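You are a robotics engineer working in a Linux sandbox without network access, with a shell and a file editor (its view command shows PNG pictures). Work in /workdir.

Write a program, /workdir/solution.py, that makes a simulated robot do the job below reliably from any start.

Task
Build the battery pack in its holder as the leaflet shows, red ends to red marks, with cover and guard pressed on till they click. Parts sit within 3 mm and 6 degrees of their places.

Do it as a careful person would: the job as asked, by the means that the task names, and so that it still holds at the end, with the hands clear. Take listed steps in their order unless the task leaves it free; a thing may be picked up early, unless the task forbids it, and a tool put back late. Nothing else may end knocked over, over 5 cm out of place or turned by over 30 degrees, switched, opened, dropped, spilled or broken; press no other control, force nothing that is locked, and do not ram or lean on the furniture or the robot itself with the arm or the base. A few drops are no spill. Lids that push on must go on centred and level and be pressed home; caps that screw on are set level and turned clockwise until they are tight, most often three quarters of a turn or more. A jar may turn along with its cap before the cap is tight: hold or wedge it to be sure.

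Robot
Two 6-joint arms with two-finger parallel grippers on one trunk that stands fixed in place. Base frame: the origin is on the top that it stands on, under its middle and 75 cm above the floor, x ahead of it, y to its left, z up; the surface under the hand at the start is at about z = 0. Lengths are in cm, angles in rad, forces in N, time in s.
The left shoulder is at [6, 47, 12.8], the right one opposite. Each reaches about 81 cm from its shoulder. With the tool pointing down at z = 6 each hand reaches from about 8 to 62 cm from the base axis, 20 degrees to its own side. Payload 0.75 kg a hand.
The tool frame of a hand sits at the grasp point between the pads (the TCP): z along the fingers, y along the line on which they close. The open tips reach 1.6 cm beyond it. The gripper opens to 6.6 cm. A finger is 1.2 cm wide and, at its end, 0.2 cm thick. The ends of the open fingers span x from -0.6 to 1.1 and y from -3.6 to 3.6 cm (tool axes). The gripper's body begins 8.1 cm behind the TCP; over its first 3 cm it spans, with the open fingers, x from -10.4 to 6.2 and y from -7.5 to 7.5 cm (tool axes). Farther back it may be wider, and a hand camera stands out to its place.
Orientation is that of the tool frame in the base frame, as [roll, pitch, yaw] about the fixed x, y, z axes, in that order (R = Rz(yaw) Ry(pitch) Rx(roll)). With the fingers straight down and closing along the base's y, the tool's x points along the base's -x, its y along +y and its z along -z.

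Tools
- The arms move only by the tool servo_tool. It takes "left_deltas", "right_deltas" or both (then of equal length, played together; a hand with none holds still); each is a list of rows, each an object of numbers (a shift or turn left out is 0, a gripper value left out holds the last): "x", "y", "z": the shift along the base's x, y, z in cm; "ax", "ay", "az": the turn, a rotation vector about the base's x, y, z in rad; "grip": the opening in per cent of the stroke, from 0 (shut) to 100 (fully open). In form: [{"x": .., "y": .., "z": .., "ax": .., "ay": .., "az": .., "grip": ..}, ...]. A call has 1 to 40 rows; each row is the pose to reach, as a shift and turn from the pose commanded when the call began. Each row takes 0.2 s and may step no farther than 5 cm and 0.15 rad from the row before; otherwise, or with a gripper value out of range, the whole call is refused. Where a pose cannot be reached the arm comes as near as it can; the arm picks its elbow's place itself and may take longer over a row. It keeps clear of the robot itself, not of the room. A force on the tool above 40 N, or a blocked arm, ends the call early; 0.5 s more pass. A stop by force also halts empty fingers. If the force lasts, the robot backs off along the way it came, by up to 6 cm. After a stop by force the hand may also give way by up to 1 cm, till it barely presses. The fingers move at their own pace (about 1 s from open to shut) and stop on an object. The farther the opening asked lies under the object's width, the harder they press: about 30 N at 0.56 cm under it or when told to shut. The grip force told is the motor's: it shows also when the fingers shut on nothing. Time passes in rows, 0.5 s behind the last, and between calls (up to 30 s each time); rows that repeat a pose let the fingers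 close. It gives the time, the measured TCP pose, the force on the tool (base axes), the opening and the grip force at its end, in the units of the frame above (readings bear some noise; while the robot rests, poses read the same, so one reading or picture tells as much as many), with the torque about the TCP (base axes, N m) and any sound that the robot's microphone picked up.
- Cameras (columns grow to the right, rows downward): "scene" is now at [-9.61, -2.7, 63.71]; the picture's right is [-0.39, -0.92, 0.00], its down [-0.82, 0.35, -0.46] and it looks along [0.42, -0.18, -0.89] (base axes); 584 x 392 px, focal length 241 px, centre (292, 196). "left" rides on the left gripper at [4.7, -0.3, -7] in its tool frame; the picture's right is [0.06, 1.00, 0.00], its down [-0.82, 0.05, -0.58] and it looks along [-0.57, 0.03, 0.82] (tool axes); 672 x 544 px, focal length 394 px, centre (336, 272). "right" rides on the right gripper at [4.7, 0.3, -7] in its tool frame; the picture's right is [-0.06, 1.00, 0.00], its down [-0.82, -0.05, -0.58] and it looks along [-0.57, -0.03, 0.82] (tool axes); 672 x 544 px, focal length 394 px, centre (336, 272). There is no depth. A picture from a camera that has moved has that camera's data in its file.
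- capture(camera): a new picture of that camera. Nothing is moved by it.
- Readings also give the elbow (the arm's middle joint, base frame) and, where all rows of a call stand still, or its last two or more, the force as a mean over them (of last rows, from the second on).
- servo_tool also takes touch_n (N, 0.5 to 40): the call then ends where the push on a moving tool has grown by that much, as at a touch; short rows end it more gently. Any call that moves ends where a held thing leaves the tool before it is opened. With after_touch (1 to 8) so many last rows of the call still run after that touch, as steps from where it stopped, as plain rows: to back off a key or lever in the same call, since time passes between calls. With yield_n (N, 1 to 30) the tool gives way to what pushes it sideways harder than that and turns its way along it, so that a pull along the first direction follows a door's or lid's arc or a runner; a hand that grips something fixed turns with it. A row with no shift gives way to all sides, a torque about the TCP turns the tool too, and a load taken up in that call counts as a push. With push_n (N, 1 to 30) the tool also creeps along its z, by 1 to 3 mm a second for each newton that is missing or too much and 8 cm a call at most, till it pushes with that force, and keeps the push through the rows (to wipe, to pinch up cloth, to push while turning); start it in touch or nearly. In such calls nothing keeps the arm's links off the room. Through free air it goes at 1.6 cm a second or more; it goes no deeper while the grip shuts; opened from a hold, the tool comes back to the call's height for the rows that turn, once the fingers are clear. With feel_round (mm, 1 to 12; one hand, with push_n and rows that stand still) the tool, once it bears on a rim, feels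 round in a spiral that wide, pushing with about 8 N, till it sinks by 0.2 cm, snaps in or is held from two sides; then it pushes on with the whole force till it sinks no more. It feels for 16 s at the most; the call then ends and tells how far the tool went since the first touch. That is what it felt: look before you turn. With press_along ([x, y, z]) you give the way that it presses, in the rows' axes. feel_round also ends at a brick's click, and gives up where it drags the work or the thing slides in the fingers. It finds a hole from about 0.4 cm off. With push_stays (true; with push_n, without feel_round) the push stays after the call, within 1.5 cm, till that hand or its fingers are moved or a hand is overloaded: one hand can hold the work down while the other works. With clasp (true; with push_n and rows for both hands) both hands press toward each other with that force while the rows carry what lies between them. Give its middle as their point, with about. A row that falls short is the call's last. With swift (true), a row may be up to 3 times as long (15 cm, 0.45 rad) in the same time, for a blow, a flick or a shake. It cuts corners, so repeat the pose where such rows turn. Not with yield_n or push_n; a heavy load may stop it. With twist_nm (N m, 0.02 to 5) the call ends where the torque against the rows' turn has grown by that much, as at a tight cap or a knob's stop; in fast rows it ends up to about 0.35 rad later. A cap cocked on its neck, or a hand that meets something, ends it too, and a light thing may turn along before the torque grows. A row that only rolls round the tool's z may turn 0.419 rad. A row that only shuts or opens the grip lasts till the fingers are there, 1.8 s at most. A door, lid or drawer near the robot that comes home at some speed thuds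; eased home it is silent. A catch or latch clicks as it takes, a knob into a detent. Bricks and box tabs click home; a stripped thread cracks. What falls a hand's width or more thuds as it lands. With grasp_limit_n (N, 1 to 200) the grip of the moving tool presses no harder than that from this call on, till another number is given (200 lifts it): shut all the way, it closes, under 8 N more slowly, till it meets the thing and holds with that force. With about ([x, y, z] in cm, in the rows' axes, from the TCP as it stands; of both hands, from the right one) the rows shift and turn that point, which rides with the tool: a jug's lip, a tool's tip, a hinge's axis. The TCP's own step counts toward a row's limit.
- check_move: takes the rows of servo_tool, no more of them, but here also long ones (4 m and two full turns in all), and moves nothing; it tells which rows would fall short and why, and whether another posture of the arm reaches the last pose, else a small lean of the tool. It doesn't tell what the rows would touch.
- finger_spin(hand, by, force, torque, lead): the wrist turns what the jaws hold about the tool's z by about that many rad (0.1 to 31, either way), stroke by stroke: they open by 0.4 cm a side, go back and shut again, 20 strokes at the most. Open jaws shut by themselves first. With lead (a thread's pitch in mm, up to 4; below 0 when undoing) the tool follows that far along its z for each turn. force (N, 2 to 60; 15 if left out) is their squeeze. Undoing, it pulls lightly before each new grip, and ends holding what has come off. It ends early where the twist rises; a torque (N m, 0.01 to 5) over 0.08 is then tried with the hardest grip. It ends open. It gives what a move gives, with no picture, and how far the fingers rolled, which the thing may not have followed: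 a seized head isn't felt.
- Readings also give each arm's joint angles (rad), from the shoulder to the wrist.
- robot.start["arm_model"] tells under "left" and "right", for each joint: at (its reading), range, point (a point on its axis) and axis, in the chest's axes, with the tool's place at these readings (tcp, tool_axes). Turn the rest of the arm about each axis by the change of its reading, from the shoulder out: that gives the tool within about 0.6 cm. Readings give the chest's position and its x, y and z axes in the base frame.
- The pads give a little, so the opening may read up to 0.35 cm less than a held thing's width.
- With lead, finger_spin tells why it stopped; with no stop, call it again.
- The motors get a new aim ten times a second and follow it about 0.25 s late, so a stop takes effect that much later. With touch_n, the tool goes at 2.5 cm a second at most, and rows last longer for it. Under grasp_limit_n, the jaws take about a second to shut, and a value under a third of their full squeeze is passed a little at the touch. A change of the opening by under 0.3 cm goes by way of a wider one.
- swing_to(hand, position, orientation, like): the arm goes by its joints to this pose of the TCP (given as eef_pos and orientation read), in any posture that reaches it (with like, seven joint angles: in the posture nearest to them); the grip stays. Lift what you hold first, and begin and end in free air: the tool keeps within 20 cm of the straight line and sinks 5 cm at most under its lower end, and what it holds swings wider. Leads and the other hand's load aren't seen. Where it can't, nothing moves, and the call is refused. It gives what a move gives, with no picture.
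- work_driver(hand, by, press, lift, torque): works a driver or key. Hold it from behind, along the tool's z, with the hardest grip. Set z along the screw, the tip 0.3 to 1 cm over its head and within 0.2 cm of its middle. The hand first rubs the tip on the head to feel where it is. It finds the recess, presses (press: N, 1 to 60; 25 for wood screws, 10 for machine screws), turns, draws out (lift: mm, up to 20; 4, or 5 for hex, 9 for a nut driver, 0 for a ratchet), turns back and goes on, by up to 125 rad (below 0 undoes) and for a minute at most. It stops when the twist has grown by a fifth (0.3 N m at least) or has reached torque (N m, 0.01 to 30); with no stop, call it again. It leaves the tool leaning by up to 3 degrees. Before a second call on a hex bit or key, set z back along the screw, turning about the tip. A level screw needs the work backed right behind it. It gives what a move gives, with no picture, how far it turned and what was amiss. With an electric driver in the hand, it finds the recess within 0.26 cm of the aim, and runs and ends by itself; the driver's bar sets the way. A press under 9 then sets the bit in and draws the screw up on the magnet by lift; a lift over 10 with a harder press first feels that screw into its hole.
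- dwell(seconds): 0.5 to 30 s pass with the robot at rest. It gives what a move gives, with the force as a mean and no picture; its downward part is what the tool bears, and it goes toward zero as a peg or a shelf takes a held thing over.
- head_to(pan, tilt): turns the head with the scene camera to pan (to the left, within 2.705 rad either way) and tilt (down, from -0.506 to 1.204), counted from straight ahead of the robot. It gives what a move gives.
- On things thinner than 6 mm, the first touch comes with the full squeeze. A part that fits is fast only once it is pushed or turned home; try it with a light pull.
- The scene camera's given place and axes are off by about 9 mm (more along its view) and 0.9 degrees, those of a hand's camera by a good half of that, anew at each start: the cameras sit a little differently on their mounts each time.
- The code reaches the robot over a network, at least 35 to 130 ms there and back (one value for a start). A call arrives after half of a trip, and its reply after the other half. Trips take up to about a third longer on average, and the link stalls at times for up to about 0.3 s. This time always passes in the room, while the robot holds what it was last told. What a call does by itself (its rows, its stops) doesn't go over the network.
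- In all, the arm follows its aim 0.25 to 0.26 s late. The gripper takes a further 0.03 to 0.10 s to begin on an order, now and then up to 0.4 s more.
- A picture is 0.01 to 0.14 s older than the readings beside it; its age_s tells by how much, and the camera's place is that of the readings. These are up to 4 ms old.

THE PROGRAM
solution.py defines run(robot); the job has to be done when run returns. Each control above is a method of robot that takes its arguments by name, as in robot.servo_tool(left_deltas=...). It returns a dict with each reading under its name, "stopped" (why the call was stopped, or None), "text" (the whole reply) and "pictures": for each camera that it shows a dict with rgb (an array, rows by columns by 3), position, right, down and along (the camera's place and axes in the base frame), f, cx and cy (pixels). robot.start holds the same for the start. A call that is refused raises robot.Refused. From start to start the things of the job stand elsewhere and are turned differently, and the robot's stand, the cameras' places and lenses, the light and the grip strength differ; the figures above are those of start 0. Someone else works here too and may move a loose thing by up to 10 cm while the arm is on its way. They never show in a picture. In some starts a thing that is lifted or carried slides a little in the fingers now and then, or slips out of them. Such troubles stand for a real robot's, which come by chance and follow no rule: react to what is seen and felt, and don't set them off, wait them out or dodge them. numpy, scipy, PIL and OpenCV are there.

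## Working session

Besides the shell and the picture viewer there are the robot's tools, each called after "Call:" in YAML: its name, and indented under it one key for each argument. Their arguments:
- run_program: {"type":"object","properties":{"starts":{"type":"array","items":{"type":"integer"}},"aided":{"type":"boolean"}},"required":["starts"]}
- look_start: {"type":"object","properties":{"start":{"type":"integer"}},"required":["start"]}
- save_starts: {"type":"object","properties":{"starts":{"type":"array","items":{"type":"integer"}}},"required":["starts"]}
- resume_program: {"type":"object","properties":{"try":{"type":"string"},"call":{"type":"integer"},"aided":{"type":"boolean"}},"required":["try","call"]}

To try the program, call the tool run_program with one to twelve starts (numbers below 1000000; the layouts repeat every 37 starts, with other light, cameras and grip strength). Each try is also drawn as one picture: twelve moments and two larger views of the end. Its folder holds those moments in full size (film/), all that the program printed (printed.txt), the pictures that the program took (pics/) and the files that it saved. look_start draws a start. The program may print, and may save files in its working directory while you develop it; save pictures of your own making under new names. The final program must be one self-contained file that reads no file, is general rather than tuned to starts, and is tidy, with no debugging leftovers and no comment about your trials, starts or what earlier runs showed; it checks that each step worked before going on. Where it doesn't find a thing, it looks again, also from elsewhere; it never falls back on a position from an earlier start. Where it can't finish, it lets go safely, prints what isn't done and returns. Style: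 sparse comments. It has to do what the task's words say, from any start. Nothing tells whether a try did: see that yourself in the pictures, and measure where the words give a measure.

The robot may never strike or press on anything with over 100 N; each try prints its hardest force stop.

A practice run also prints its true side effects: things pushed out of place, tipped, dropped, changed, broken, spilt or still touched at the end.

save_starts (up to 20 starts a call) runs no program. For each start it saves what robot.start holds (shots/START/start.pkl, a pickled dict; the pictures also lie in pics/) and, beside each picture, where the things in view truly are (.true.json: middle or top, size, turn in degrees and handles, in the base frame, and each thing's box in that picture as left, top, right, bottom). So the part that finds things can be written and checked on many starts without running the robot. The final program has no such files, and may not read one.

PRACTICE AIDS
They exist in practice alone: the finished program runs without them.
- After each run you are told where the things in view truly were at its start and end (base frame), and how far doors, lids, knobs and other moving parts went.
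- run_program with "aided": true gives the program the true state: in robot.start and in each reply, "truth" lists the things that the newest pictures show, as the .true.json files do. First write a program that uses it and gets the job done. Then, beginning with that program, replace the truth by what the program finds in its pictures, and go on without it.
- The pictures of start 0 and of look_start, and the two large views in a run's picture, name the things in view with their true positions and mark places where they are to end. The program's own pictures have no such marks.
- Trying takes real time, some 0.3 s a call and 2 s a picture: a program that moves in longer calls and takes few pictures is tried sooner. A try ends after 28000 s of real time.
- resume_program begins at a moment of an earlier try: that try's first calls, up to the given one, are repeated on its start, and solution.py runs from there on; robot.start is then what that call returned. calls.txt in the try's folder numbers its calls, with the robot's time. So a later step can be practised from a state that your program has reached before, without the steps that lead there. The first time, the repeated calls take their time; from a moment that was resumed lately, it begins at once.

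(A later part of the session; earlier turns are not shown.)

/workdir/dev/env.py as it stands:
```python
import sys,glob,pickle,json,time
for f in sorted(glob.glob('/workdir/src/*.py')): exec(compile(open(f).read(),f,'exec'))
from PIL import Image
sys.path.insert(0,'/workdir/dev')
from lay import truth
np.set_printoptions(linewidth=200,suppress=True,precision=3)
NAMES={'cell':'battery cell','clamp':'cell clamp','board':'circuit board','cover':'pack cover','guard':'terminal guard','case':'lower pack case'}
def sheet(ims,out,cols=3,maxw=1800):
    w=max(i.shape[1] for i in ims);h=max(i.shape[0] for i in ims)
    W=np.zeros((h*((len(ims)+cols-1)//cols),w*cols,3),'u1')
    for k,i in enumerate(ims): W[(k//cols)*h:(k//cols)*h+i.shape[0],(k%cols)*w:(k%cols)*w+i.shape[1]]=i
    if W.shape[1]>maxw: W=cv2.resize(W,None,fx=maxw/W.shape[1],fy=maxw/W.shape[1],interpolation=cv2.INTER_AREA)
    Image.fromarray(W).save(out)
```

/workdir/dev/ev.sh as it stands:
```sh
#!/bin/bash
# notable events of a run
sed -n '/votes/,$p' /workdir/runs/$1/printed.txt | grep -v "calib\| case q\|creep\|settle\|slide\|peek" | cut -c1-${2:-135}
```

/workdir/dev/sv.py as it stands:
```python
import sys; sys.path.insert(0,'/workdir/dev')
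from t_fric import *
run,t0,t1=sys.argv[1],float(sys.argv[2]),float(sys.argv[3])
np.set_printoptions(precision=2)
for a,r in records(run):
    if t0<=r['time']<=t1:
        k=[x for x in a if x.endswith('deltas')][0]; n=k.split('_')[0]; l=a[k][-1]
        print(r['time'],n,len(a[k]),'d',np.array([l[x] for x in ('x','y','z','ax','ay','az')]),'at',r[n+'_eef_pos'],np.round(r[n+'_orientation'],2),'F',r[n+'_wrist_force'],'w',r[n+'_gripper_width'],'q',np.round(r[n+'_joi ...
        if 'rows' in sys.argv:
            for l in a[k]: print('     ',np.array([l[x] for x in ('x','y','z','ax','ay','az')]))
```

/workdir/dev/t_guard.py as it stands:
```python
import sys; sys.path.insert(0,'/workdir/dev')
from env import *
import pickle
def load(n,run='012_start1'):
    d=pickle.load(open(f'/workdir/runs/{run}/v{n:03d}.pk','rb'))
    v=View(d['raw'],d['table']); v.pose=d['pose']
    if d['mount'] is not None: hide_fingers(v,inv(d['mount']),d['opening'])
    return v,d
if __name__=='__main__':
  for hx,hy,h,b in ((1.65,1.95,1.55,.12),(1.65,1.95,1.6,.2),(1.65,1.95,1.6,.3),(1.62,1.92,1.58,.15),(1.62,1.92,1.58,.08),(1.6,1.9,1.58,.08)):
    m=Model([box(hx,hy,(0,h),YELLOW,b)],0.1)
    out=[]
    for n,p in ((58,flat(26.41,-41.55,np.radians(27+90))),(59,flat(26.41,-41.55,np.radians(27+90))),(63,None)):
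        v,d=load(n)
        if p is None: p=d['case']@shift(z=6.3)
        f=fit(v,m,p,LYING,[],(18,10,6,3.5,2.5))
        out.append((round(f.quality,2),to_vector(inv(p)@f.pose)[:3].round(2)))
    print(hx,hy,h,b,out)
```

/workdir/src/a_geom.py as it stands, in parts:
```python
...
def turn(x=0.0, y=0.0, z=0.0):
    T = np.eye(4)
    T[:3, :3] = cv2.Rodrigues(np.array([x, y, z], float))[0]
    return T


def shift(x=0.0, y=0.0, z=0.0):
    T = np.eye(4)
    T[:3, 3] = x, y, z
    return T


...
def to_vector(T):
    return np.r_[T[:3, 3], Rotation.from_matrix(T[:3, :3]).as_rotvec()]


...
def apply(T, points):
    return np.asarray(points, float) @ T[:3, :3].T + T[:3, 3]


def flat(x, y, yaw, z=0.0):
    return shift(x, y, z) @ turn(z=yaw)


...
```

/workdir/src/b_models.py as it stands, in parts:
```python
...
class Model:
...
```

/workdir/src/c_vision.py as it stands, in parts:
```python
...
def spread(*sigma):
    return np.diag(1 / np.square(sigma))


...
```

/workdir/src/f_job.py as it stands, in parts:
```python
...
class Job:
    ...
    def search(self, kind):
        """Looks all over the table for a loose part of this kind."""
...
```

```bash
cd /workdir; dev/ev.sh 015_start1 150 | grep -n "level\|inspect\|DONE\|CHECK" | head -50; echo; dev/ev.sh 015_start27 150 | grep -n "level\|inspect\|DONE\|CHECK" | head -50
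```

```text
9: 131.7 level cell q=0.57 n=100 f015_021 at [26.91 -8.66  2.91] d [ 0.01  0.07 -0.   -0.   -0.    0.  ]
10: 131.7 inspect cell q=0.89 n=102 f015_022 at [26.77 -8.62  3.12] d [-0.03 -0.07  0.21 -2.78 -0.01  0.66]
18: 193.0 level cell q=0.93 n=83 f021_031 at [26.31 -7.88  2.86] d [ 0.04 -0.11  0.   -0.    0.   -0.  ]
19: 193.0 inspect cell q=0.91 n=104 f021_032 at [26.21 -7.97  3.11] d [ 0.13 -0.22  0.25 -2.27 -0.03  0.51]
20: 193.0 DONE cell
35: 285.4 level cell q=0.81 n=87 f030_044 at [26.82  0.15  3.03] d [ 0.02 -0.12  0.   -0.   -0.    0.  ]
36: 285.4 inspect cell q=0.86 n=102 f030_045 at [26.92  0.2   3.17] d [-0.04 -0.01  0.14  3.65 -0.14  1.73]
37: 285.4 DONE cell
45: 345.3 level cell q=0.73 n=71 f036_054 at [26.81 -6.57  2.91] d [ 0.    0.03  0.    0.   -0.    0.  ]
46: 345.3 inspect cell q=0.94 n=73 f036_055 at [26.93 -6.57  3.35] d [-0.   -0.09  0.44 -1.79  0.    0.14]
59: 424.9 level cell q=0.92 n=102 f044_066 at [26.25 -5.7   2.92] d [ 0.   0.1  0.   0.  -0.   0. ]
60: 424.9 inspect cell q=0.85 n=120 f044_067 at [26.11 -5.81  3.25] d [-0.1   0.25  0.33  3.28 -0.03  0.81]
61: 424.9 DONE cell
69: 484.0 level cell q=0.82 n=120 f050_076 at [27.02 -2.08  2.96] d [ 0.04 -0.06  0.    0.    0.    0.  ]
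70: 484.0 inspect cell q=0.85 n=115 f050_077 at [26.87 -1.98  3.24] d [ 0.13  0.09  0.28  4.02  0.01 -1.21]
71: 484.0 DONE cell
79: 540.3 level cell q=0.81 n=65 f056_086 at [26.82 -4.19  2.99] d [-0.12 -0.1  -0.   -0.   -0.    0.  ]
80: 540.3 inspect cell q=0.94 n=67 f056_087 at [26.89 -4.14  3.08] d [-0.16 -0.02  0.09  3.12 -0.14  2.12]
81: 540.3 DONE cell
94: 609.9 level clamp q=0.94 n=60 f064_098 at [26.91 -4.3   3.9 ] d [ 0.01 -0.   -0.   -0.   -0.    0.02]
95: 609.9 inspect clamp q=0.94 n=63 f064_099 at [27.02 -4.36  4.35] d [ 0.12 -0.06  0.45 -4.88  0.14  1.2 ]
96: 609.9 DONE clamp
105: 686.6 level board q=0.74 n=311 f070_108 at [26.38 -3.45  4.77] d [-0.   -0.02 -0.   -0.    0.   -0.28]
106: 686.6 inspect board q=0.87 n=315 f070_109 at [26.42 -3.41  4.63] d [ 0.04  0.03 -0.15 -0.01 -1.18 -0.33]
107: 686.6 DONE board
117: 742.9 DONE cover
150: 992.4 DONE guard

9: 136.2 level cell q=0.86 n=115 f015_021 at [26.97 -3.24  3.  ] d [ 0.05  0.07 -0.   -0.    0.   -0.  ]
10: 136.2 inspect cell q=0.91 n=107 f015_022 at [26.9  -3.19  3.15] d [-0.    0.    0.14 -2.86 -0.01 -0.95]
11: 136.2 DONE cell
19: 196.9 level cell q=0.74 n=94 f021_031 at [26.69  5.65  3.  ] d [-0.02 -0.15  0.   -0.   -0.    0.  ]
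20: 196.9 inspect cell q=0.90 n=106 f021_032 at [26.75  5.66  3.03] d [-0.04 -0.09  0.03  2.38 -0.03  1.38]
21: 196.9 DONE cell
29: 252.2 level cell q=0.94 n=108 f027_041 at [26.96 -1.05  2.91] d [-0.06 -0.07 -0.   -0.   -0.    0.  ]
30: 252.2 inspect cell q=0.91 n=111 f027_042 at [26.89 -1.11  3.06] d [-0.11  0.01  0.15  2.09 -0.1   1.04]
31: 252.2 DONE cell
39: 303.9 level cell q=0.88 n=103 f033_051 at [26.84  3.38  2.97] d [-0.04  0.03 -0.   -0.    0.    0.  ]
40: 303.9 inspect cell q=0.93 n=108 f033_052 at [26.79  3.36  3.02] d [-0.06  0.09  0.05  2.16 -0.07  0.79]
41: 303.9 DONE cell
42: 303.9 CHECK 18 left hand would fall short: row 18 (row 18: the arm would me ... (row 18: the arm would meet the robot's body; short by 0.6 cm and 0.0
43: 303.9 CHECK 19 left hand would fall short: row 19 (row 19: the arm would me ... (row 19: the arm would meet the robot's body; short by 0.6 cm and 0.0
44: 303.9 CHECK 19 left hand would fall short: row 19 (row 19: the arm would me ... (row 19: the arm would meet the robot's body; short by 0.8 cm and 0.0
45: 303.9 CHECK 19 left hand would fall short: row 19 (row 19: the arm would me ... (row 19: the arm would meet the robot's body; short by 0.8 cm and 0.0
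48: 312.1 CHECK 10 left hand would fall short: row 10 (row 10: the arm would me ... (row 10: the arm would meet the robot's body; short by 2.4 cm and 0.0
49: 312.1 CHECK 7 left hand would fall short: row 7 (row 7: the arm would meet ... (row 7: the arm would meet the robot's body; short by 0.7 cm and 0.0 r
55: 374.0 level cell q=0.86 n=95 f039_061 at [27.    1.19  2.99] d [ 0.04  0.09  0.    0.   -0.   -0.  ]
56: 374.0 inspect cell q=0.84 n=118 f039_062 at [27.17  1.3   3.29] d [-0.07  0.26  0.3   4.56 -0.15  1.79]
57: 374.0 DONE cell
66: 427.6 level clamp q=0.94 n=215 f045_071 at [26.98  1.05  3.82] d [ 0.06 -0.08  0.    0.   -0.    0.32]
67: 427.6 inspect clamp q=0.96 n=217 f045_072 at [26.96  1.06  3.9 ] d [ 0.04 -0.08  0.08 -0.25 -0.    0.24]
68: 427.6 DONE clamp
69: 435.6 CHECK 12 right hand would fall short: row 12 (row 12: the arm would m ... (row 12: the arm would meet the robot's body; short by 1.4 cm and 0.0
70: 435.6 CHECK 13 right hand would fall short: row 13 (row 13: the arm would m ... (row 13: the arm would meet the robot's body; short by 1.2 cm and 0.0
71: 435.6 CHECK 14 right hand would fall short: row 14 (row 14: the arm would m ... (row 14: the arm would meet the robot's body; short by 1.3 cm and 0.0
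72: 435.6 CHECK 18 right hand would fall short: row 18 (row 18: the arm would m ... (row 18: the arm would meet the robot's body; short by 1.3 cm and 0.0
73: 435.6 CHECK 22 right hand would fall short: row 22 (row 22: the arm would m ... (row 22: the arm would meet the robot's body; short by 1.3 cm and 0.0
83: 491.1 level board q=0.84 n=328 f051_081 at [26.78  0.93  4.75] d [ 0.04  0.08 -0.    0.    0.    0.24]
84: 491.1 inspect board q=0.87 n=326 f051_082 at [26.77  0.92  4.71] d [ 0.03  0.07 -0.05  0.26  0.21  0.22]
85: 491.1 DONE board
95: 559.1 DONE cover
105: 607.7 DONE guard
```

```bash
cd /workdir; for r in 010_start1 011_start1 012_start1 013_start1 014_start1; do echo $r; grep "level\|inspect" runs/$r/printed.txt | cut -c1-140 | head -24; done
```

```text
010_start1
011_start1
012_start1
 131.7   level [-0.13 -0.19  0.83  3.27  0.02 -0.01] [ 0.   6.1 -0.1]
 132.7   level [ 0.09 -0.42  0.97 -0.09 -0.55 -0.04] [-4.6 14.2 -1.2]
 140.1 inspect cell q=0.80 n=106 f015_021 at [26.58 -8.82  3.3 ] d [ 0.1  -0.3   0.31 -5.77  0.02  2.9 ]
 191.1   level [-0.18 -0.21  0.7   2.72 -0.13  0.24] [-0.4  5.8  2.1]
 192.2   level [-0.17 -0.19  0.57  0.22  0.35 -0.1 ] [-1.5  9.4  5.4]
 198.8 inspect cell q=0.85 n=118 f021_030 at [26.61  0.08  3.28] d [ 0.01 -0.32  0.35 -3.12 -0.01 -0.31]
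 250.4   level [ 0.12  0.17  0.55 -2.84  0.24  0.43] [-0.1  7.  -2.9]
 251.4   level [ 0.08  0.15  0.86  0.03 -0.13 -0.74] [-2.8 12.1 -1.3]
 259.0 inspect cell q=0.91 n=112 f027_039 at [26.91 -6.53  3.15] d [ 0.04 -0.01  0.21 -3.76  0.06  0.67]
 300.9   level [ 0.18  0.13  0.87 -3.48 -0.01  0.16] [-2.2  9.  -1.9]
 301.9   level [ 0.05  0.07  0.54 -0.02  0.01 -0.18] [-2.2 10.9 -1.1]
 309.6 inspect cell q=0.90 n=115 f033_048 at [27.01 -2.06  3.23] d [-0.   -0.07  0.29 -3.33 -0.    0.2 ]
 360.9   level [-0.22 -0.13  0.72  3.25  0.05  0.12] [-2.9 10.9 -1.4]
 361.9   level [-0.04 -0.05  0.47  0.07 -0.01 -0.24] [-3.3 11.  -2. ]
 368.6 inspect cell q=0.83 n=122 f039_057 at [26.62 -4.19  3.18] d [-0.02 -0.28  0.23 -3.27 -0.02  0.16]
 429.0 inspect clamp q=0.97 n=149 f045_066 at [26.9  -4.38  4.06] d [ 0.02 -0.14  0.2  -1.82  0.46  0.08]
 489.0 inspect board q=0.89 n=336 f051_075 at [26.   -3.39  5.06] d [-0.43 -0.04  0.27 -2.23  0.36 -3.23]
 547.5 inspect cover q=0.68 n=285 f057_084 at [26.36 -3.36  1.92] d [-0.05 -0.06  0.08  0.18  1.42  0.48]
 606.5 inspect guard q=0.89 n=211 f063_093 at [26.65 -3.35  5.9 ] d [ 0.25 -0.01 -0.27 -1.87 -3.03 -1.02]
013_start1
014_start1
 146.4 level cell q=0.82 n=98 f015_021 at [26.45 -7.82  3.03] d [-0.02  0.01 -0.    0.   -0.    0.  ]
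 146.4 inspect cell q=0.90 n=99 f015_022 at [26.42 -7.85  3.12] d [ 0.01 -0.02  0.08 -2.88  0.    1.33]
 218.1 level cell q=0.80 n=93 f021_031 at [26.84  0.24  3.05] d [-0.09 -0.1   0.   -0.   -0.    0.  ]
 218.1 inspect cell q=0.89 n=98 f021_032 at [26.96  0.3   3.23] d [-0.15  0.01  0.18  3.71 -0.12  1.51]
```

```bash
cd /workdir; python3 dev/sv.py 015_start1 118 135 q | cut -c1-220
```

```text
118.8 left 2 d [-0.08  0.22 -0.4   0.01  0.    0.01] at [24.73, -7.99, 5.23] [-2.93  0.04 -3.11] F [1.9, -3.9, 2.0] w 1.69 q [1.23 0.74 1.05 0.04 1.15 1.24] 
119.8 left 2 d [ 0.01 -0.02 -0.4  -0.   -0.   -0.01] at [24.69, -8.05, 4.99] [-2.92  0.04 -3.12] F [1.1, -2.6, 2.0] w 1.69 q [1.23 0.74 1.05 0.04 1.13 1.24] 
120.9 left 2 d [ 0.05  0.04 -0.22  0.   -0.    0.  ] at [24.68, -8.0, 4.74] [-2.92  0.04 -3.12] F [0.8, -2.2, 4.0] w 1.69 q [1.23 0.74 1.06 0.04 1.13 1.24] 
121.9 left 2 d [ 0.87 -0.01  0.25 -0.   -0.    0.01] at [25.25, -7.91, 4.68] [-2.93  0.03 -3.12] F [-4.5, 6.5, -1.4] w 1.69 q [1.22 0.74 1.05 0.04 1.13 1.22] 
123.0 left 2 d [ 0.08 -0.1   0.04 -0.   -0.    0.01] at [25.25, -7.94, 4.69] [-2.92  0.03 -3.12] F [-5.2, 7.5, -1.3] w 1.69 q [1.22 0.74 1.05 0.04 1.13 1.23] 
124.0 left 2 d [ 0.04 -0.11 -0.11 -0.01 -0.    0.  ] at [25.26, -7.98, 4.7] [-2.92  0.03 -3.11] F [-5.1, 8.3, 1.8] w 1.69 q [1.22 0.74 1.05 0.04 1.13 1.23] 
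125.0 left 2 d [-0.    0.   -0.14 -0.    0.   -0.  ] at [25.22, -8.05, 4.66] [-2.92  0.03 -3.11] F [-5.1, 8.8, 0.2] w 1.69 q [1.22 0.74 1.05 0.04 1.13 1.23] 
126.1 left 2 d [-0.   0.  -0.1 -0.   0.  -0. ] at [25.23, -8.1, 4.65] [-2.92  0.03 -3.11] F [-3.8, 6.3, 2.2] w 1.69 q [1.22 0.75 1.05 0.04 1.13 1.24] 
127.1 left 2 d [-0.    0.   -0.09 -0.    0.   -0.  ] at [25.23, -8.12, 4.6] [-2.92  0.03 -3.11] F [-4.2, 4.6, 1.0] w 1.69 q [1.22 0.75 1.05 0.04 1.13 1.24] 
129.9 left 4 d [0. 0. 0. 0. 0. 0.] at [25.19, -8.12, 4.59] [-2.92  0.03 -3.11] F [-1.3, 4.0, -0.8] w 2.11 q [1.22 0.75 1.05 0.04 1.13 1.24] 
131.7 left 6 d [ 0.02 -0.06  5.   -0.03 -0.01  0.  ] at [25.55, -7.94, 6.7] [-2.93  0.03 -3.11] F [-0.2, 0.8, -4.0] w 2.09 q [1.22 0.73 1.   0.04 1.19 1.24] 
```

```bash
cd /workdir; awk '$1>=742 && $1<=800' runs/015_start1/printed.txt | grep -v "^$" | cut -c1-150 | tail -50; echo; awk '$1>=585 && $1<=610' runs/015_start27/printed.txt | cut -c1-150
```

```text
 742.9 DONE cover
 742.9 plan guard right 0.02 pick [-0.   -0.37  1.9   2.22  2.22 -0.  ] width 3.3 True
 748.9 locate guard q=0.96 n=208 f076_117 at [ 26.42 -41.65   0.14] d [ 0.75  0.47  0.14 -2.38  2.92 87.84]
 748.9 plan guard right 0.0 pick [-0.37  0.    1.9  -3.14  0.    0.  ] width 3.9 True
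 751.2 locate guard q=0.93 n=208 f077_118 at [ 26.44 -41.64   0.1 ] d [ 0.   -0.03 -0.04 -0.05 -1.16 -0.07]
 753.6   settle 1 [ 0.11  0.    0.07 -0.1  -0.51  0.17]
 754.6   creep [-0.14 -0.04 -1.84 -0.14  0.51  0.13] F [1.8 0.1 2.8] w 5.5
 755.7   creep [ 0.06  0.03 -1.17  0.49 -0.04  0.25] F [-0.1 -0.9  3.6] w 5.5
 756.7   creep [ 0.04 -0.06 -0.57 -0.17  0.02 -0.22] F [0.7 1.4 3.2] w 5.5
 757.8   creep [-0.1  -0.03 -0.02 -0.19  0.07 -0.1 ] F [0.3 0.8 4. ] w 5.5
 759.6 grasp guard left 0.02 width 3.78 [-0.07  0.08  0.06  0.06  0.   -0.08]
 773.4 held guard q=0.74 n=161 f078_119 at [26.54 -3.19  9.54] d [ 0.04  0.    0.01  0.1  -3.15 -0.09]
 773.4 case q=0.67 n=232 f078_120 at [26.36 -3.35  0.01] d [-0.03  0.05  0.01  0.14  0.09  0.02]
 773.4   calib right chi 6.8 local [-0.02  0.03  0.    0.09  0.07  0.02]
 777.4   creep [ 0.02  0.19 -1.1  -0.09 -0.27  0.03] F [-2.5 -5.9  0.2] w 3.78
 778.4   creep [-0.17 -0.19 -0.6  -0.33  0.36 -0.02] F [-0.5 -1.   1.7] w 3.78
 779.5   creep [ 0.19  0.18  0.14  0.51 -0.41 -0.01] F [0.7 1.2 2.4] w 3.78
 779.5 held guard q=0.74 n=160 f079_121 at [26.19 -3.58  7.86] d [-0.   -0.   -0.   -0.04  0.01 -0.02]
 779.5 case q=0.75 n=205 f079_122 at [26.41 -3.38  0.05] d [ 0.    0.01  0.05 -0.27  0.06 -0.04]
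 779.5   calib right chi 6.7 local [-0.    0.01  0.04 -0.18  0.06 -0.03]
 783.4   settle 2 [-0.02 -0.02 -0.04  0.    0.14 -0.18]
 784.4   creep [ 0.02 -0.01 -0.01  0.21 -0.05  0.33] F [-1.2 -2.4  1.2] w 3.78
 785.5   creep [-0.03 -0.12 -0.15 -0.21  0.13  0.11] F [1.2 1.1 1.2] w 3.78
 786.5   creep [-0.   -0.08 -0.05 -0.11  0.1  -0.29] F [1.5 3.4 7.9] w 3.78
 787.5   creep [-0.01 -0.1  -1.79 -0.29  0.15 -0.28] F [ 2.3  4.3 12.7] w 3.78
 788.5   creep [-0.03 -0.16 -1.79 -0.52  0.26 -0.26] F [ 1.4  4.  14.8] w 3.78
 789.6   creep [-0.03 -0.19 -1.8  -0.81  0.36 -0.23] F [ 2.1  4.4 16.1] w 3.78
 790.6   creep [-0.06 -0.19 -1.79 -1.1   0.42 -0.21] F [ 1.1  2.7 18.2] w 3.78
 791.7   creep [-0.06 -0.22 -1.79 -1.5   0.63 -0.17] F [ 0.5  2.8 20.1] w 3.78
 792.7   creep [-0.09 -0.28 -1.8  -1.73  0.74 -0.16] F [ 0.   1.4 22.6] w 3.78
 793.8   creep [-0.1  -0.31 -1.79 -2.02  0.85 -0.13] F [-0.2  2.2 23.4] w 3.8
 794.8   creep [-0.11 -0.38 -1.68 -2.25  0.9  -0.11] F [ 0.4  2.1 26.8] w 3.8
 795.8   creep [-0.12 -0.43 -1.64 -2.54  1.01 -0.08] F [-0.3  2.3 28.8] w 3.81
 796.9   creep [-0.13 -0.48 -1.66 -2.72  1.12 -0.07] F [-1.9 -0.9 32.3] w 3.82
 796.9 pushed guard [ 0.18  0.56  1.07  2.7  -1.16  0.07] [-1.9 -0.9 32.3] clicks 1
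 796.9 peek guard q=0.73 n=162 f080_123 at [26.57 -2.82  7.51] d [ 0.05  0.48  1.19  0.13 -0.85 -0.08]
 799.3 held guard q=0.81 n=95 f081_124 at [26.5  -3.25  7.73] d [ 0.1   0.02  0.39 -0.9  17.05 -1.07]
 799.3 case q=0.78 n=130 f081_125 at [26.44 -3.33 -0.06] d [ 0.03  0.06 -0.06  0.36  0.36  0.16]
 799.3   calib right chi 5.9 local [ 0.03  0.05 -0.06  0.27  0.29  0.17]

 585.5   creep [ 0.07 -0.01 -1.01 -0.45 -0.19  0.35] F [ 4.  11.6  2.2] w 3.18
 586.6   creep [-0.04  0.1  -0.55 -0.32  0.19 -0.28] F [3.7 9.1 0.2] w 3.18
 587.6   creep [-0.2   0.06 -0.26 -0.48  0.68  0.25] F [4.7 9.4 1.5] w 3.18
 588.6   creep [ 0.07  0.04  0.26 -0.85 -0.02  0.08] F [ 3.8 11.1  0.6] w 3.18
 588.6 held guard q=0.77 n=155 f060_094 at [26.63  0.89  7.6 ] d [ 0.    0.   -0.    0.19 -0.09 -0.04]
 588.6 case q=0.93 n=68 f060_095 at [26.68  0.9  -0.05] d [-0.    0.07 -0.05 -0.04 -0.05 -0.01]
 588.6   calib right chi 5.1 local [-0.    0.06 -0.05 -0.02 -0.04 -0.01]
 592.9   settle 3 [ 0.   -0.01  0.01  0.12 -0.47  0.15]
 594.0   creep [-0.23  0.07  0.01  0.31  0.1   0.17] F [1.5 3.1 3.1] w 3.18
 595.1   creep [-0.1   0.02 -0.12  0.19  0.    0.38] F [1.9 4.6 8.3] w 3.18
 596.1   creep [ 0.11 -0.04  0.09  0.13 -0.07 -0.14] F [3.3 2.7 2.9] w 3.18
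 597.2   creep [ 0.09 -0.04 -1.51  0.08  0.05 -0.14] F [3.2 2.3 2.6] w 3.18
 598.2   creep [ 0.09 -0.02 -1.28  0.02 -0.01 -0.15] F [2.7 1.9 2.8] w 3.18
 599.3   creep [ 0.11 -0.04 -1.08 -0.09 -0.01 -0.16] F [2.4 1.7 3.9] w 3.18
 600.3   creep [ 0.12 -0.05 -0.9  -0.09 -0.01 -0.17] F [2.1 0.4 4. ] w 3.18
 601.4   creep [ 0.1  -0.05 -0.71 -0.15  0.11 -0.17] F [1.9 0.7 4.4] w 3.18
 602.4 REPLY None ['heard: snap']
 602.4   creep [ 0.08  0.02 -0.59 -0.09  0.1  -0.23] F [ 2.6  1.8 12.9] w 3.18
 602.4 pushed guard [-0.08 -0.02 -0.01  0.09 -0.1   0.23] [ 2.6  1.8 12.9] clicks 2
 602.4 peek guard q=0.73 n=156 f061_096 at [26.61  0.89  6.23] d [-0.02  0.03 -0.06 -0.27 -0.33  0.16]
 607.7 DONE guard
```

```bash
cd /workdir; grep -h "held" runs/015_start*/printed.txt | cut -c1-130 | awk 'NR%2==1' | head -40; grep -h "locate" runs/015_start27/printed.txt | cut -c1-130 | tail -22
```

```text
 106.1 held cell q=0.88 n=86 f012_015 at [26.21 -8.72  6.61] d [-0.02 -0.11  0.11 -1.45  0.02 -0.24]
 163.0 held cell q=0.95 n=72 f018_025 at [26.99 -7.86  6.86] d [-0.04 -0.06 -0.06 -1.3   0.01 -0.8 ]
 255.9 held cell q=0.77 n=84 f027_038 at [27.05  0.17  6.3 ] d [ 0.    0.02 -0.08  3.77 -0.    0.12]
 316.8 held cell q=0.82 n=83 f033_048 at [27.34 -6.42  6.38] d [-0.   -0.02 -0.05 -3.28 -0.08  0.67]
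 393.7 held cell q=0.75 n=61 f041_060 at [26.89 -5.67  6.86] d [-0.01 -0.02 -0.08  1.16 -0.   -0.08]
 455.0 held cell q=0.81 n=85 f047_070 at [26.62 -2.29  6.91] d [-0.01  0.01 -0.06  1.82  0.02 -0.06]
 513.2 held cell q=0.77 n=86 f053_080 at [27.32 -4.4   6.54] d [-0.    0.03  0.05  0.04  0.01  0.03]
 575.6 held clamp q=0.92 n=109 f061_092 at [26.88 -4.33  6.78] d [ 0.   -0.01  0.03 -1.41  0.17  0.07]
 655.4 held board q=0.65 n=227 f067_102 at [26.36 -3.55  7.25] d [ 0.02 -0.    0.01  0.03 -0.45  0.04]
 714.0 held cover q=0.83 n=119 f073_112 at [26.44 -3.49  6.89] d [ 0.03 -0.04  0.01 -0.55  0.07  0.04]
 773.4 held guard q=0.74 n=161 f078_119 at [26.54 -3.19  9.54] d [ 0.04  0.    0.01  0.1  -3.15 -0.09]
 799.3 held guard q=0.81 n=95 f081_124 at [26.5  -3.25  7.73] d [ 0.1   0.02  0.39 -0.9  17.05 -1.07]
 832.0 held guard q=0.60 n=127 f084_129 at [26.11 -3.63  7.11] d [-0.06  0.04 -0.17  0.38 -6.74  0.13]
 858.3 held guard q=0.61 n=88 f087_134 at [27.27 -3.97  9.04] d [-0.16 -0.06  0.86  0.11  8.44  0.69]
 889.9 held guard q=0.96 n=88 f090_139 at [26.39 -3.49  7.56] d [ 0.   -0.   -0.   -0.11 -0.13  0.03]
 919.8 held guard q=0.94 n=89 f093_144 at [26.56 -3.32  6.51] d [ 0.01 -0.   -0.02 -0.04 -0.39  0.03]
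 969.6 held guard q=0.78 n=126 f098_151 at [26.68 -3.36  9.59] d [-0.01 -0.03  0.02 -0.    0.37 -0.26]
 107.6 held cell q=0.88 n=87 f012_015 at [26.59 -3.28  7.03] d [ 0.01 -0.06  0.05 -0.66  0.02 -0.02]
 164.9 held cell q=0.83 n=89 f018_025 at [27.2   5.74  6.37] d [ 0.01  0.01 -0.02 -0.07  0.    0.13]
 225.8 held cell q=0.79 n=93 f024_035 at [26.23 -1.05  6.54] d [ 0.02  0.12  0.14  0.86 -0.01  0.91]
 275.8 held cell q=0.82 n=64 f030_045 at [27.    3.46  6.4 ] d [-0.01  0.02  0.04  0.85  0.01 -0.05]
 340.2 held cell q=0.85 n=63 f036_055 at [26.41  1.25  6.28] d [-0.01 -0.09 -0.24 -1.15  0.    0.03]
 402.3 held clamp q=0.97 n=117 f042_065 at [26.95  1.27  6.86] d [ 0.01  0.05  0.   -0.44  0.01  0.08]
 462.7 held board q=0.77 n=215 f048_075 at [25.1   0.72  6.26] d [-0.73  0.02 -0.62  0.55 32.61 -2.45]
 532.9 held cover q=0.87 n=115 f054_085 at [26.45  1.11  7.07] d [-0.18  0.03 -0.11 -0.1   0.14 -0.24]
 582.6 held guard q=0.78 n=156 f059_092 at [26.75  0.95  9.47] d [-0.   -0.05 -0.05 -1.03  0.11 -0.07]
  91.0 locate cell q=0.88 n=120 f010_013 at [14.66 18.04  1.58] d [-0.39  0.22 -0.12 -0.75  0.06 -3.62]
  93.3 locate cell q=0.91 n=120 f011_014 at [14.61 18.01  1.64] d [ 0.03 -0.05  0.06 -0.34 -0.01 -0.08]
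 142.4 locate cell q=0.93 n=124 f016_023 at [14.37 22.59  1.58] d [-0.2   0.19 -0.01  0.66 -0.04 -3.43]
 144.7 locate cell q=0.96 n=122 f017_024 at [14.33 22.56  1.63] d [-0.03  0.04  0.05  0.28 -0.    0.05]
 202.7 locate cell q=0.90 n=122 f022_033 at [13.9  27.13  1.47] d [-0.22 -0.07 -0.1   0.73 -0.07 -3.32]
 205.2 locate cell q=0.89 n=125 f023_034 at [13.95 27.15  1.52] d [-0.01  0.05  0.05  0.36 -0.02 -0.01]
 259.4 locate cell q=0.86 n=124 f028_043 at [13.67 31.84  1.55] d [ 0.29 -0.24  0.08  0.98 -0.06 -3.36]
 261.9 locate cell q=0.96 n=90 f029_044 at [13.69 31.81  1.59] d [-0.03 -0.02  0.04  0.58 -0.    0.1 ]
 312.1 locate cell q=0.91 n=113 f034_053 at [13.3  36.47  1.43] d [ 0.09  0.12 -0.12  0.33 -0.03 -3.4 ]
 314.9 locate cell q=0.85 n=91 f035_054 at [13.34 36.46  1.49] d [-0.01 -0.04  0.06  0.21 -0.03  0.23]
 380.2 locate clamp q=0.98 n=176 f040_063 at [26.77 26.83 -0.2 ] d [-0.22 -0.3  -0.2   0.95  0.02  1.81]
 382.9 locate clamp q=0.97 n=144 f041_064 at [26.74 26.75 -0.24] d [ 0.02  0.08 -0.03 -0.62  0.05 -0.02]
 442.2 locate board q=0.87 n=369 f046_073 at [ 13.43 -33.84  -0.11] d [ 0.23 -1.02 -0.11  0.21  0.14  0.74]
 444.7 locate board q=0.83 n=310 f047_074 at [ 13.42 -33.83  -0.14] d [-0.01 -0.   -0.03  0.19  0.03  0.1 ]
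 508.0 locate cover q=0.72 n=316 f052_083 at [ 32.31 -26.44  -0.06] d [-0.92  0.25 -0.06 -0.06  0.48 -1.33]
 510.5 locate cover q=0.96 n=164 f053_084 at [ 32.31 -26.39  -0.07] d [ 0.05  0.   -0.   -0.13 -0.4   0.13]
 565.1 locate guard q=0.76 n=202 f057_090 at [ 32.8  -37.25  -0.12] d [-0.2  -0.99 -0.12  0.15 -0.06  0.32]
 567.6 locate guard q=0.72 n=202 f058_091 at [ 32.78 -37.24  -0.13] d [-0.03  0.01 -0.01 -0.33  0.23  0.06]
```

```bash
cd /workdir; cat > dev/t_insp.py <<'EOF'
import sys,re; sys.path.insert(0,'/workdir/dev')
from t_guard import *
np.set_printoptions(precision=2)
for run in sys.argv[1:]:
  for l in open(f'/workdir/runs/{run}/printed.txt'):
    m=re.search(r'level (\w+) q=(\S+) n=\d+ f(\d+)_\d+ at \[(.*?)\]',l)
    if not m: continue
    kind={'cell':CELL,'clamp':CLAMP,'board':BOARD}[m[1]]
    v,d=load(int(m[3]),run); at=np.array(m[4].split(),float)
    pack=Model(d['solids'])
    case=fit(v,pack,d['case'],spread(0.2,0.2,0.2,.008,.008,.008),[],(10,6,3.5,2.5)).pose
    p=apply(inv(case),at)
    if kind is CELL:
        y=SLOTS[np.abs(SLOTS-p[1]).argmin()]
        s=[s for s in d['solids'] if s[2]==RED and s[4]==2 and abs((s[0][1]+s[1][1])/2-y)<0.1 and s[1][2]<2.1][0]
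        seat=flat(0,y,-np.sign(s[0][0])*PI/2,CELL_Z); h,L=0.87,3.25
    else: seat=shift(z=3.85 if kind is CLAMP else 4.75); h,L=(1.45 if kind is CLAMP else 0.55),6
    others=[(pack,case)]
    level=fit(v,kind.model,case@seat,spread(0.3,0.3,0.003,1e-4,1e-4,0.003 if kind is CELL else 0.05),others)
    alts=[fit(v,kind.model,case@seat@shift(z=z)@turn(x=t),spread(0.3,0.3,0.003,1e-4,1e-4,0.05),others) for z,t in ((h/2,h/2/L),(h/2,-h/2/L),(h,0))]
    print(run,m[1],m[3],'level',round(level.quality,2),(to_vector(inv(case@seat)@level.pose)*[1,1,1,57,57,57])[[0,1,5]],'alts',[round(a.quality,2) for a in alts],[ (to_vector(inv(case@seat)@a.pose)*[1,1,1,57,57,57])[[0,1,5]] for a in alts])
EOF
python3 dev/t_insp.py 015_start1 015_start27 014_start1
```

```text
015_start1 cell 015 level 0.62 [0.01 0.08 0.19] alts [np.float64(0.38), np.float64(0.62), np.float64(0.24)] [array([-0.08,  0.1 ,  2.27]), array([-0.07, -0.21, -0.66]), array([-0.1 , -0.09, -0.39])]
015_start1 cell 021 level 0.92 [ 0.03 -0.11 -0.07] alts [np.float64(0.7), np.float64(0.65), np.float64(0.24)] [array([ 0.17, -0.26, -2.33]), array([ 0.19, -0.3 ,  1.84]), array([-0.04, -0.23,  2.08])]
015_start1 cell 030 level 0.82 [ 0.02 -0.12  0.14] alts [np.float64(0.65), np.float64(0.64), np.float64(0.54)] [array([-0.16,  0.12,  3.46]), array([-0.16, -0.17, -2.45]), array([-0.33,  0.04,  0.46])]
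015_start1 cell 036 level 0.73 [0.   0.02 0.02] alts [np.float64(0.75), np.float64(0.83), np.float64(0.72)] [array([ 0.  , -0.02, -0.16]), array([-0.  , -0.1 ,  0.44]), array([ 0.01, -0.19, -0.73])]
015_start1 cell 044 level 0.92 [0.   0.1  0.01] alts [np.float64(0.52), np.float64(0.79), np.float64(0.74)] [array([-0.13,  0.09,  1.68]), array([-0.13,  0.06, -2.33]), array([-0.25,  0.29,  0.14])]
015_start1 cell 050 level 0.83 [ 0.04 -0.06  0.05] alts [np.float64(0.72), np.float64(0.75), np.float64(0.51)] [array([ 0.19,  0.22, -2.41]), array([ 0.18, -0.11,  2.49]), array([ 0.29,  0.14, -0.91])]
015_start1 cell 056 level 0.79 [-0.12 -0.1   0.13] alts [np.float64(0.62), np.float64(0.65), np.float64(0.37)] [array([-0.28,  0.1 ,  3.1 ]), array([-0.28, -0.16, -1.95]), array([-0.18,  0.03,  2.87])]
015_start1 clamp 064 level 0.94 [-0.   -0.    0.01] alts [np.float64(0.65), np.float64(0.93), np.float64(0.26)] [array([ 0.18,  0.25, -1.69]), array([ 0.18, -0.  ,  1.7 ]), array([0.11, 0.05, 0.05])]
015_start1 board 070 level 0.79 [-0.   -0.05 -0.41] alts [np.float64(0.43), np.float64(0.56), np.float64(0.37)] [array([-0.13,  0.  ,  0.87]), array([-0.13, -0.03, -1.53]), array([-0.26,  0.01, -0.3 ])]
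015_start27 cell 015 level 0.86 [ 0.05  0.06 -0.05] alts [np.float64(0.73), np.float64(0.65), np.float64(0.39)] [array([-0.09, -0.15,  2.6 ]), array([-0.09, -0.14, -2.03]), array([-0.19, -0.03, -0.19])]
015_start27 cell 021 level 0.75 [-0.02 -0.15  0.12] alts [np.float64(0.68), np.float64(0.68), np.float64(0.55)] [array([-0.19,  0.13,  3.11]), array([-0.19, -0.19, -2.23]), array([-0.36,  0.05,  0.47])]
015_start27 cell 027 level 0.95 [-0.06 -0.07  0.14] alts [np.float64(0.69), np.float64(0.73), np.float64(0.47)] [array([-0.2 ,  0.2 ,  2.49]), array([-0.19, -0.12, -1.68]), array([-0.31,  0.12,  0.52])]
015_start27 cell 033 level 0.88 [-0.04  0.03  0.08] alts [np.float64(0.63), np.float64(0.65), np.float64(0.47)] [array([-0.19,  0.3 ,  2.2 ]), array([-0.17, -0.02, -1.84]), array([-0.29,  0.21,  0.16])]
015_start27 cell 039 level 0.86 [ 0.04  0.09 -0.01] alts [np.float64(0.52), np.float64(0.71), np.float64(0.52)] [array([-0.11,  0.06,  2.59]), array([-0.1 ,  0.04, -2.08]), array([-0.23,  0.27,  0.5 ])]
015_start27 clamp 045 level 0.93 [ 0.06 -0.08  0.33] alts [np.float64(0.62), np.float64(0.71), np.float64(0.52)] [array([-0.12, -0.04,  2.12]), array([-0.13, -0.05, -1.47]), array([-0.32,  0.04,  0.29])]
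015_start27 board 051 level 0.83 [0.04 0.07 0.23] alts [np.float64(0.6), np.float64(0.44), np.float64(0.29)] [array([ 0.11,  0.16, -0.64]), array([0.05, 0.06, 0.33]), array([ 0.12,  0.06, -0.65])]
014_start1 cell 015 level 0.83 [-0.01  0.01  0.15] alts [np.float64(0.71), np.float64(0.7), np.float64(0.38)] [array([ 0.11, -0.17, -1.82]), array([ 0.11, -0.18,  2.3 ]), array([ 0.24, -0.03, -0.66])]
014_start1 cell 021 level 0.84 [-0.09 -0.1   0.12] alts [np.float64(0.63), np.float64(0.68), np.float64(0.28)] [array([-0.25,  0.15,  2.98]), array([-0.25, -0.15, -2.34]), array([-0.2 ,  0.07,  1.5 ])]
```

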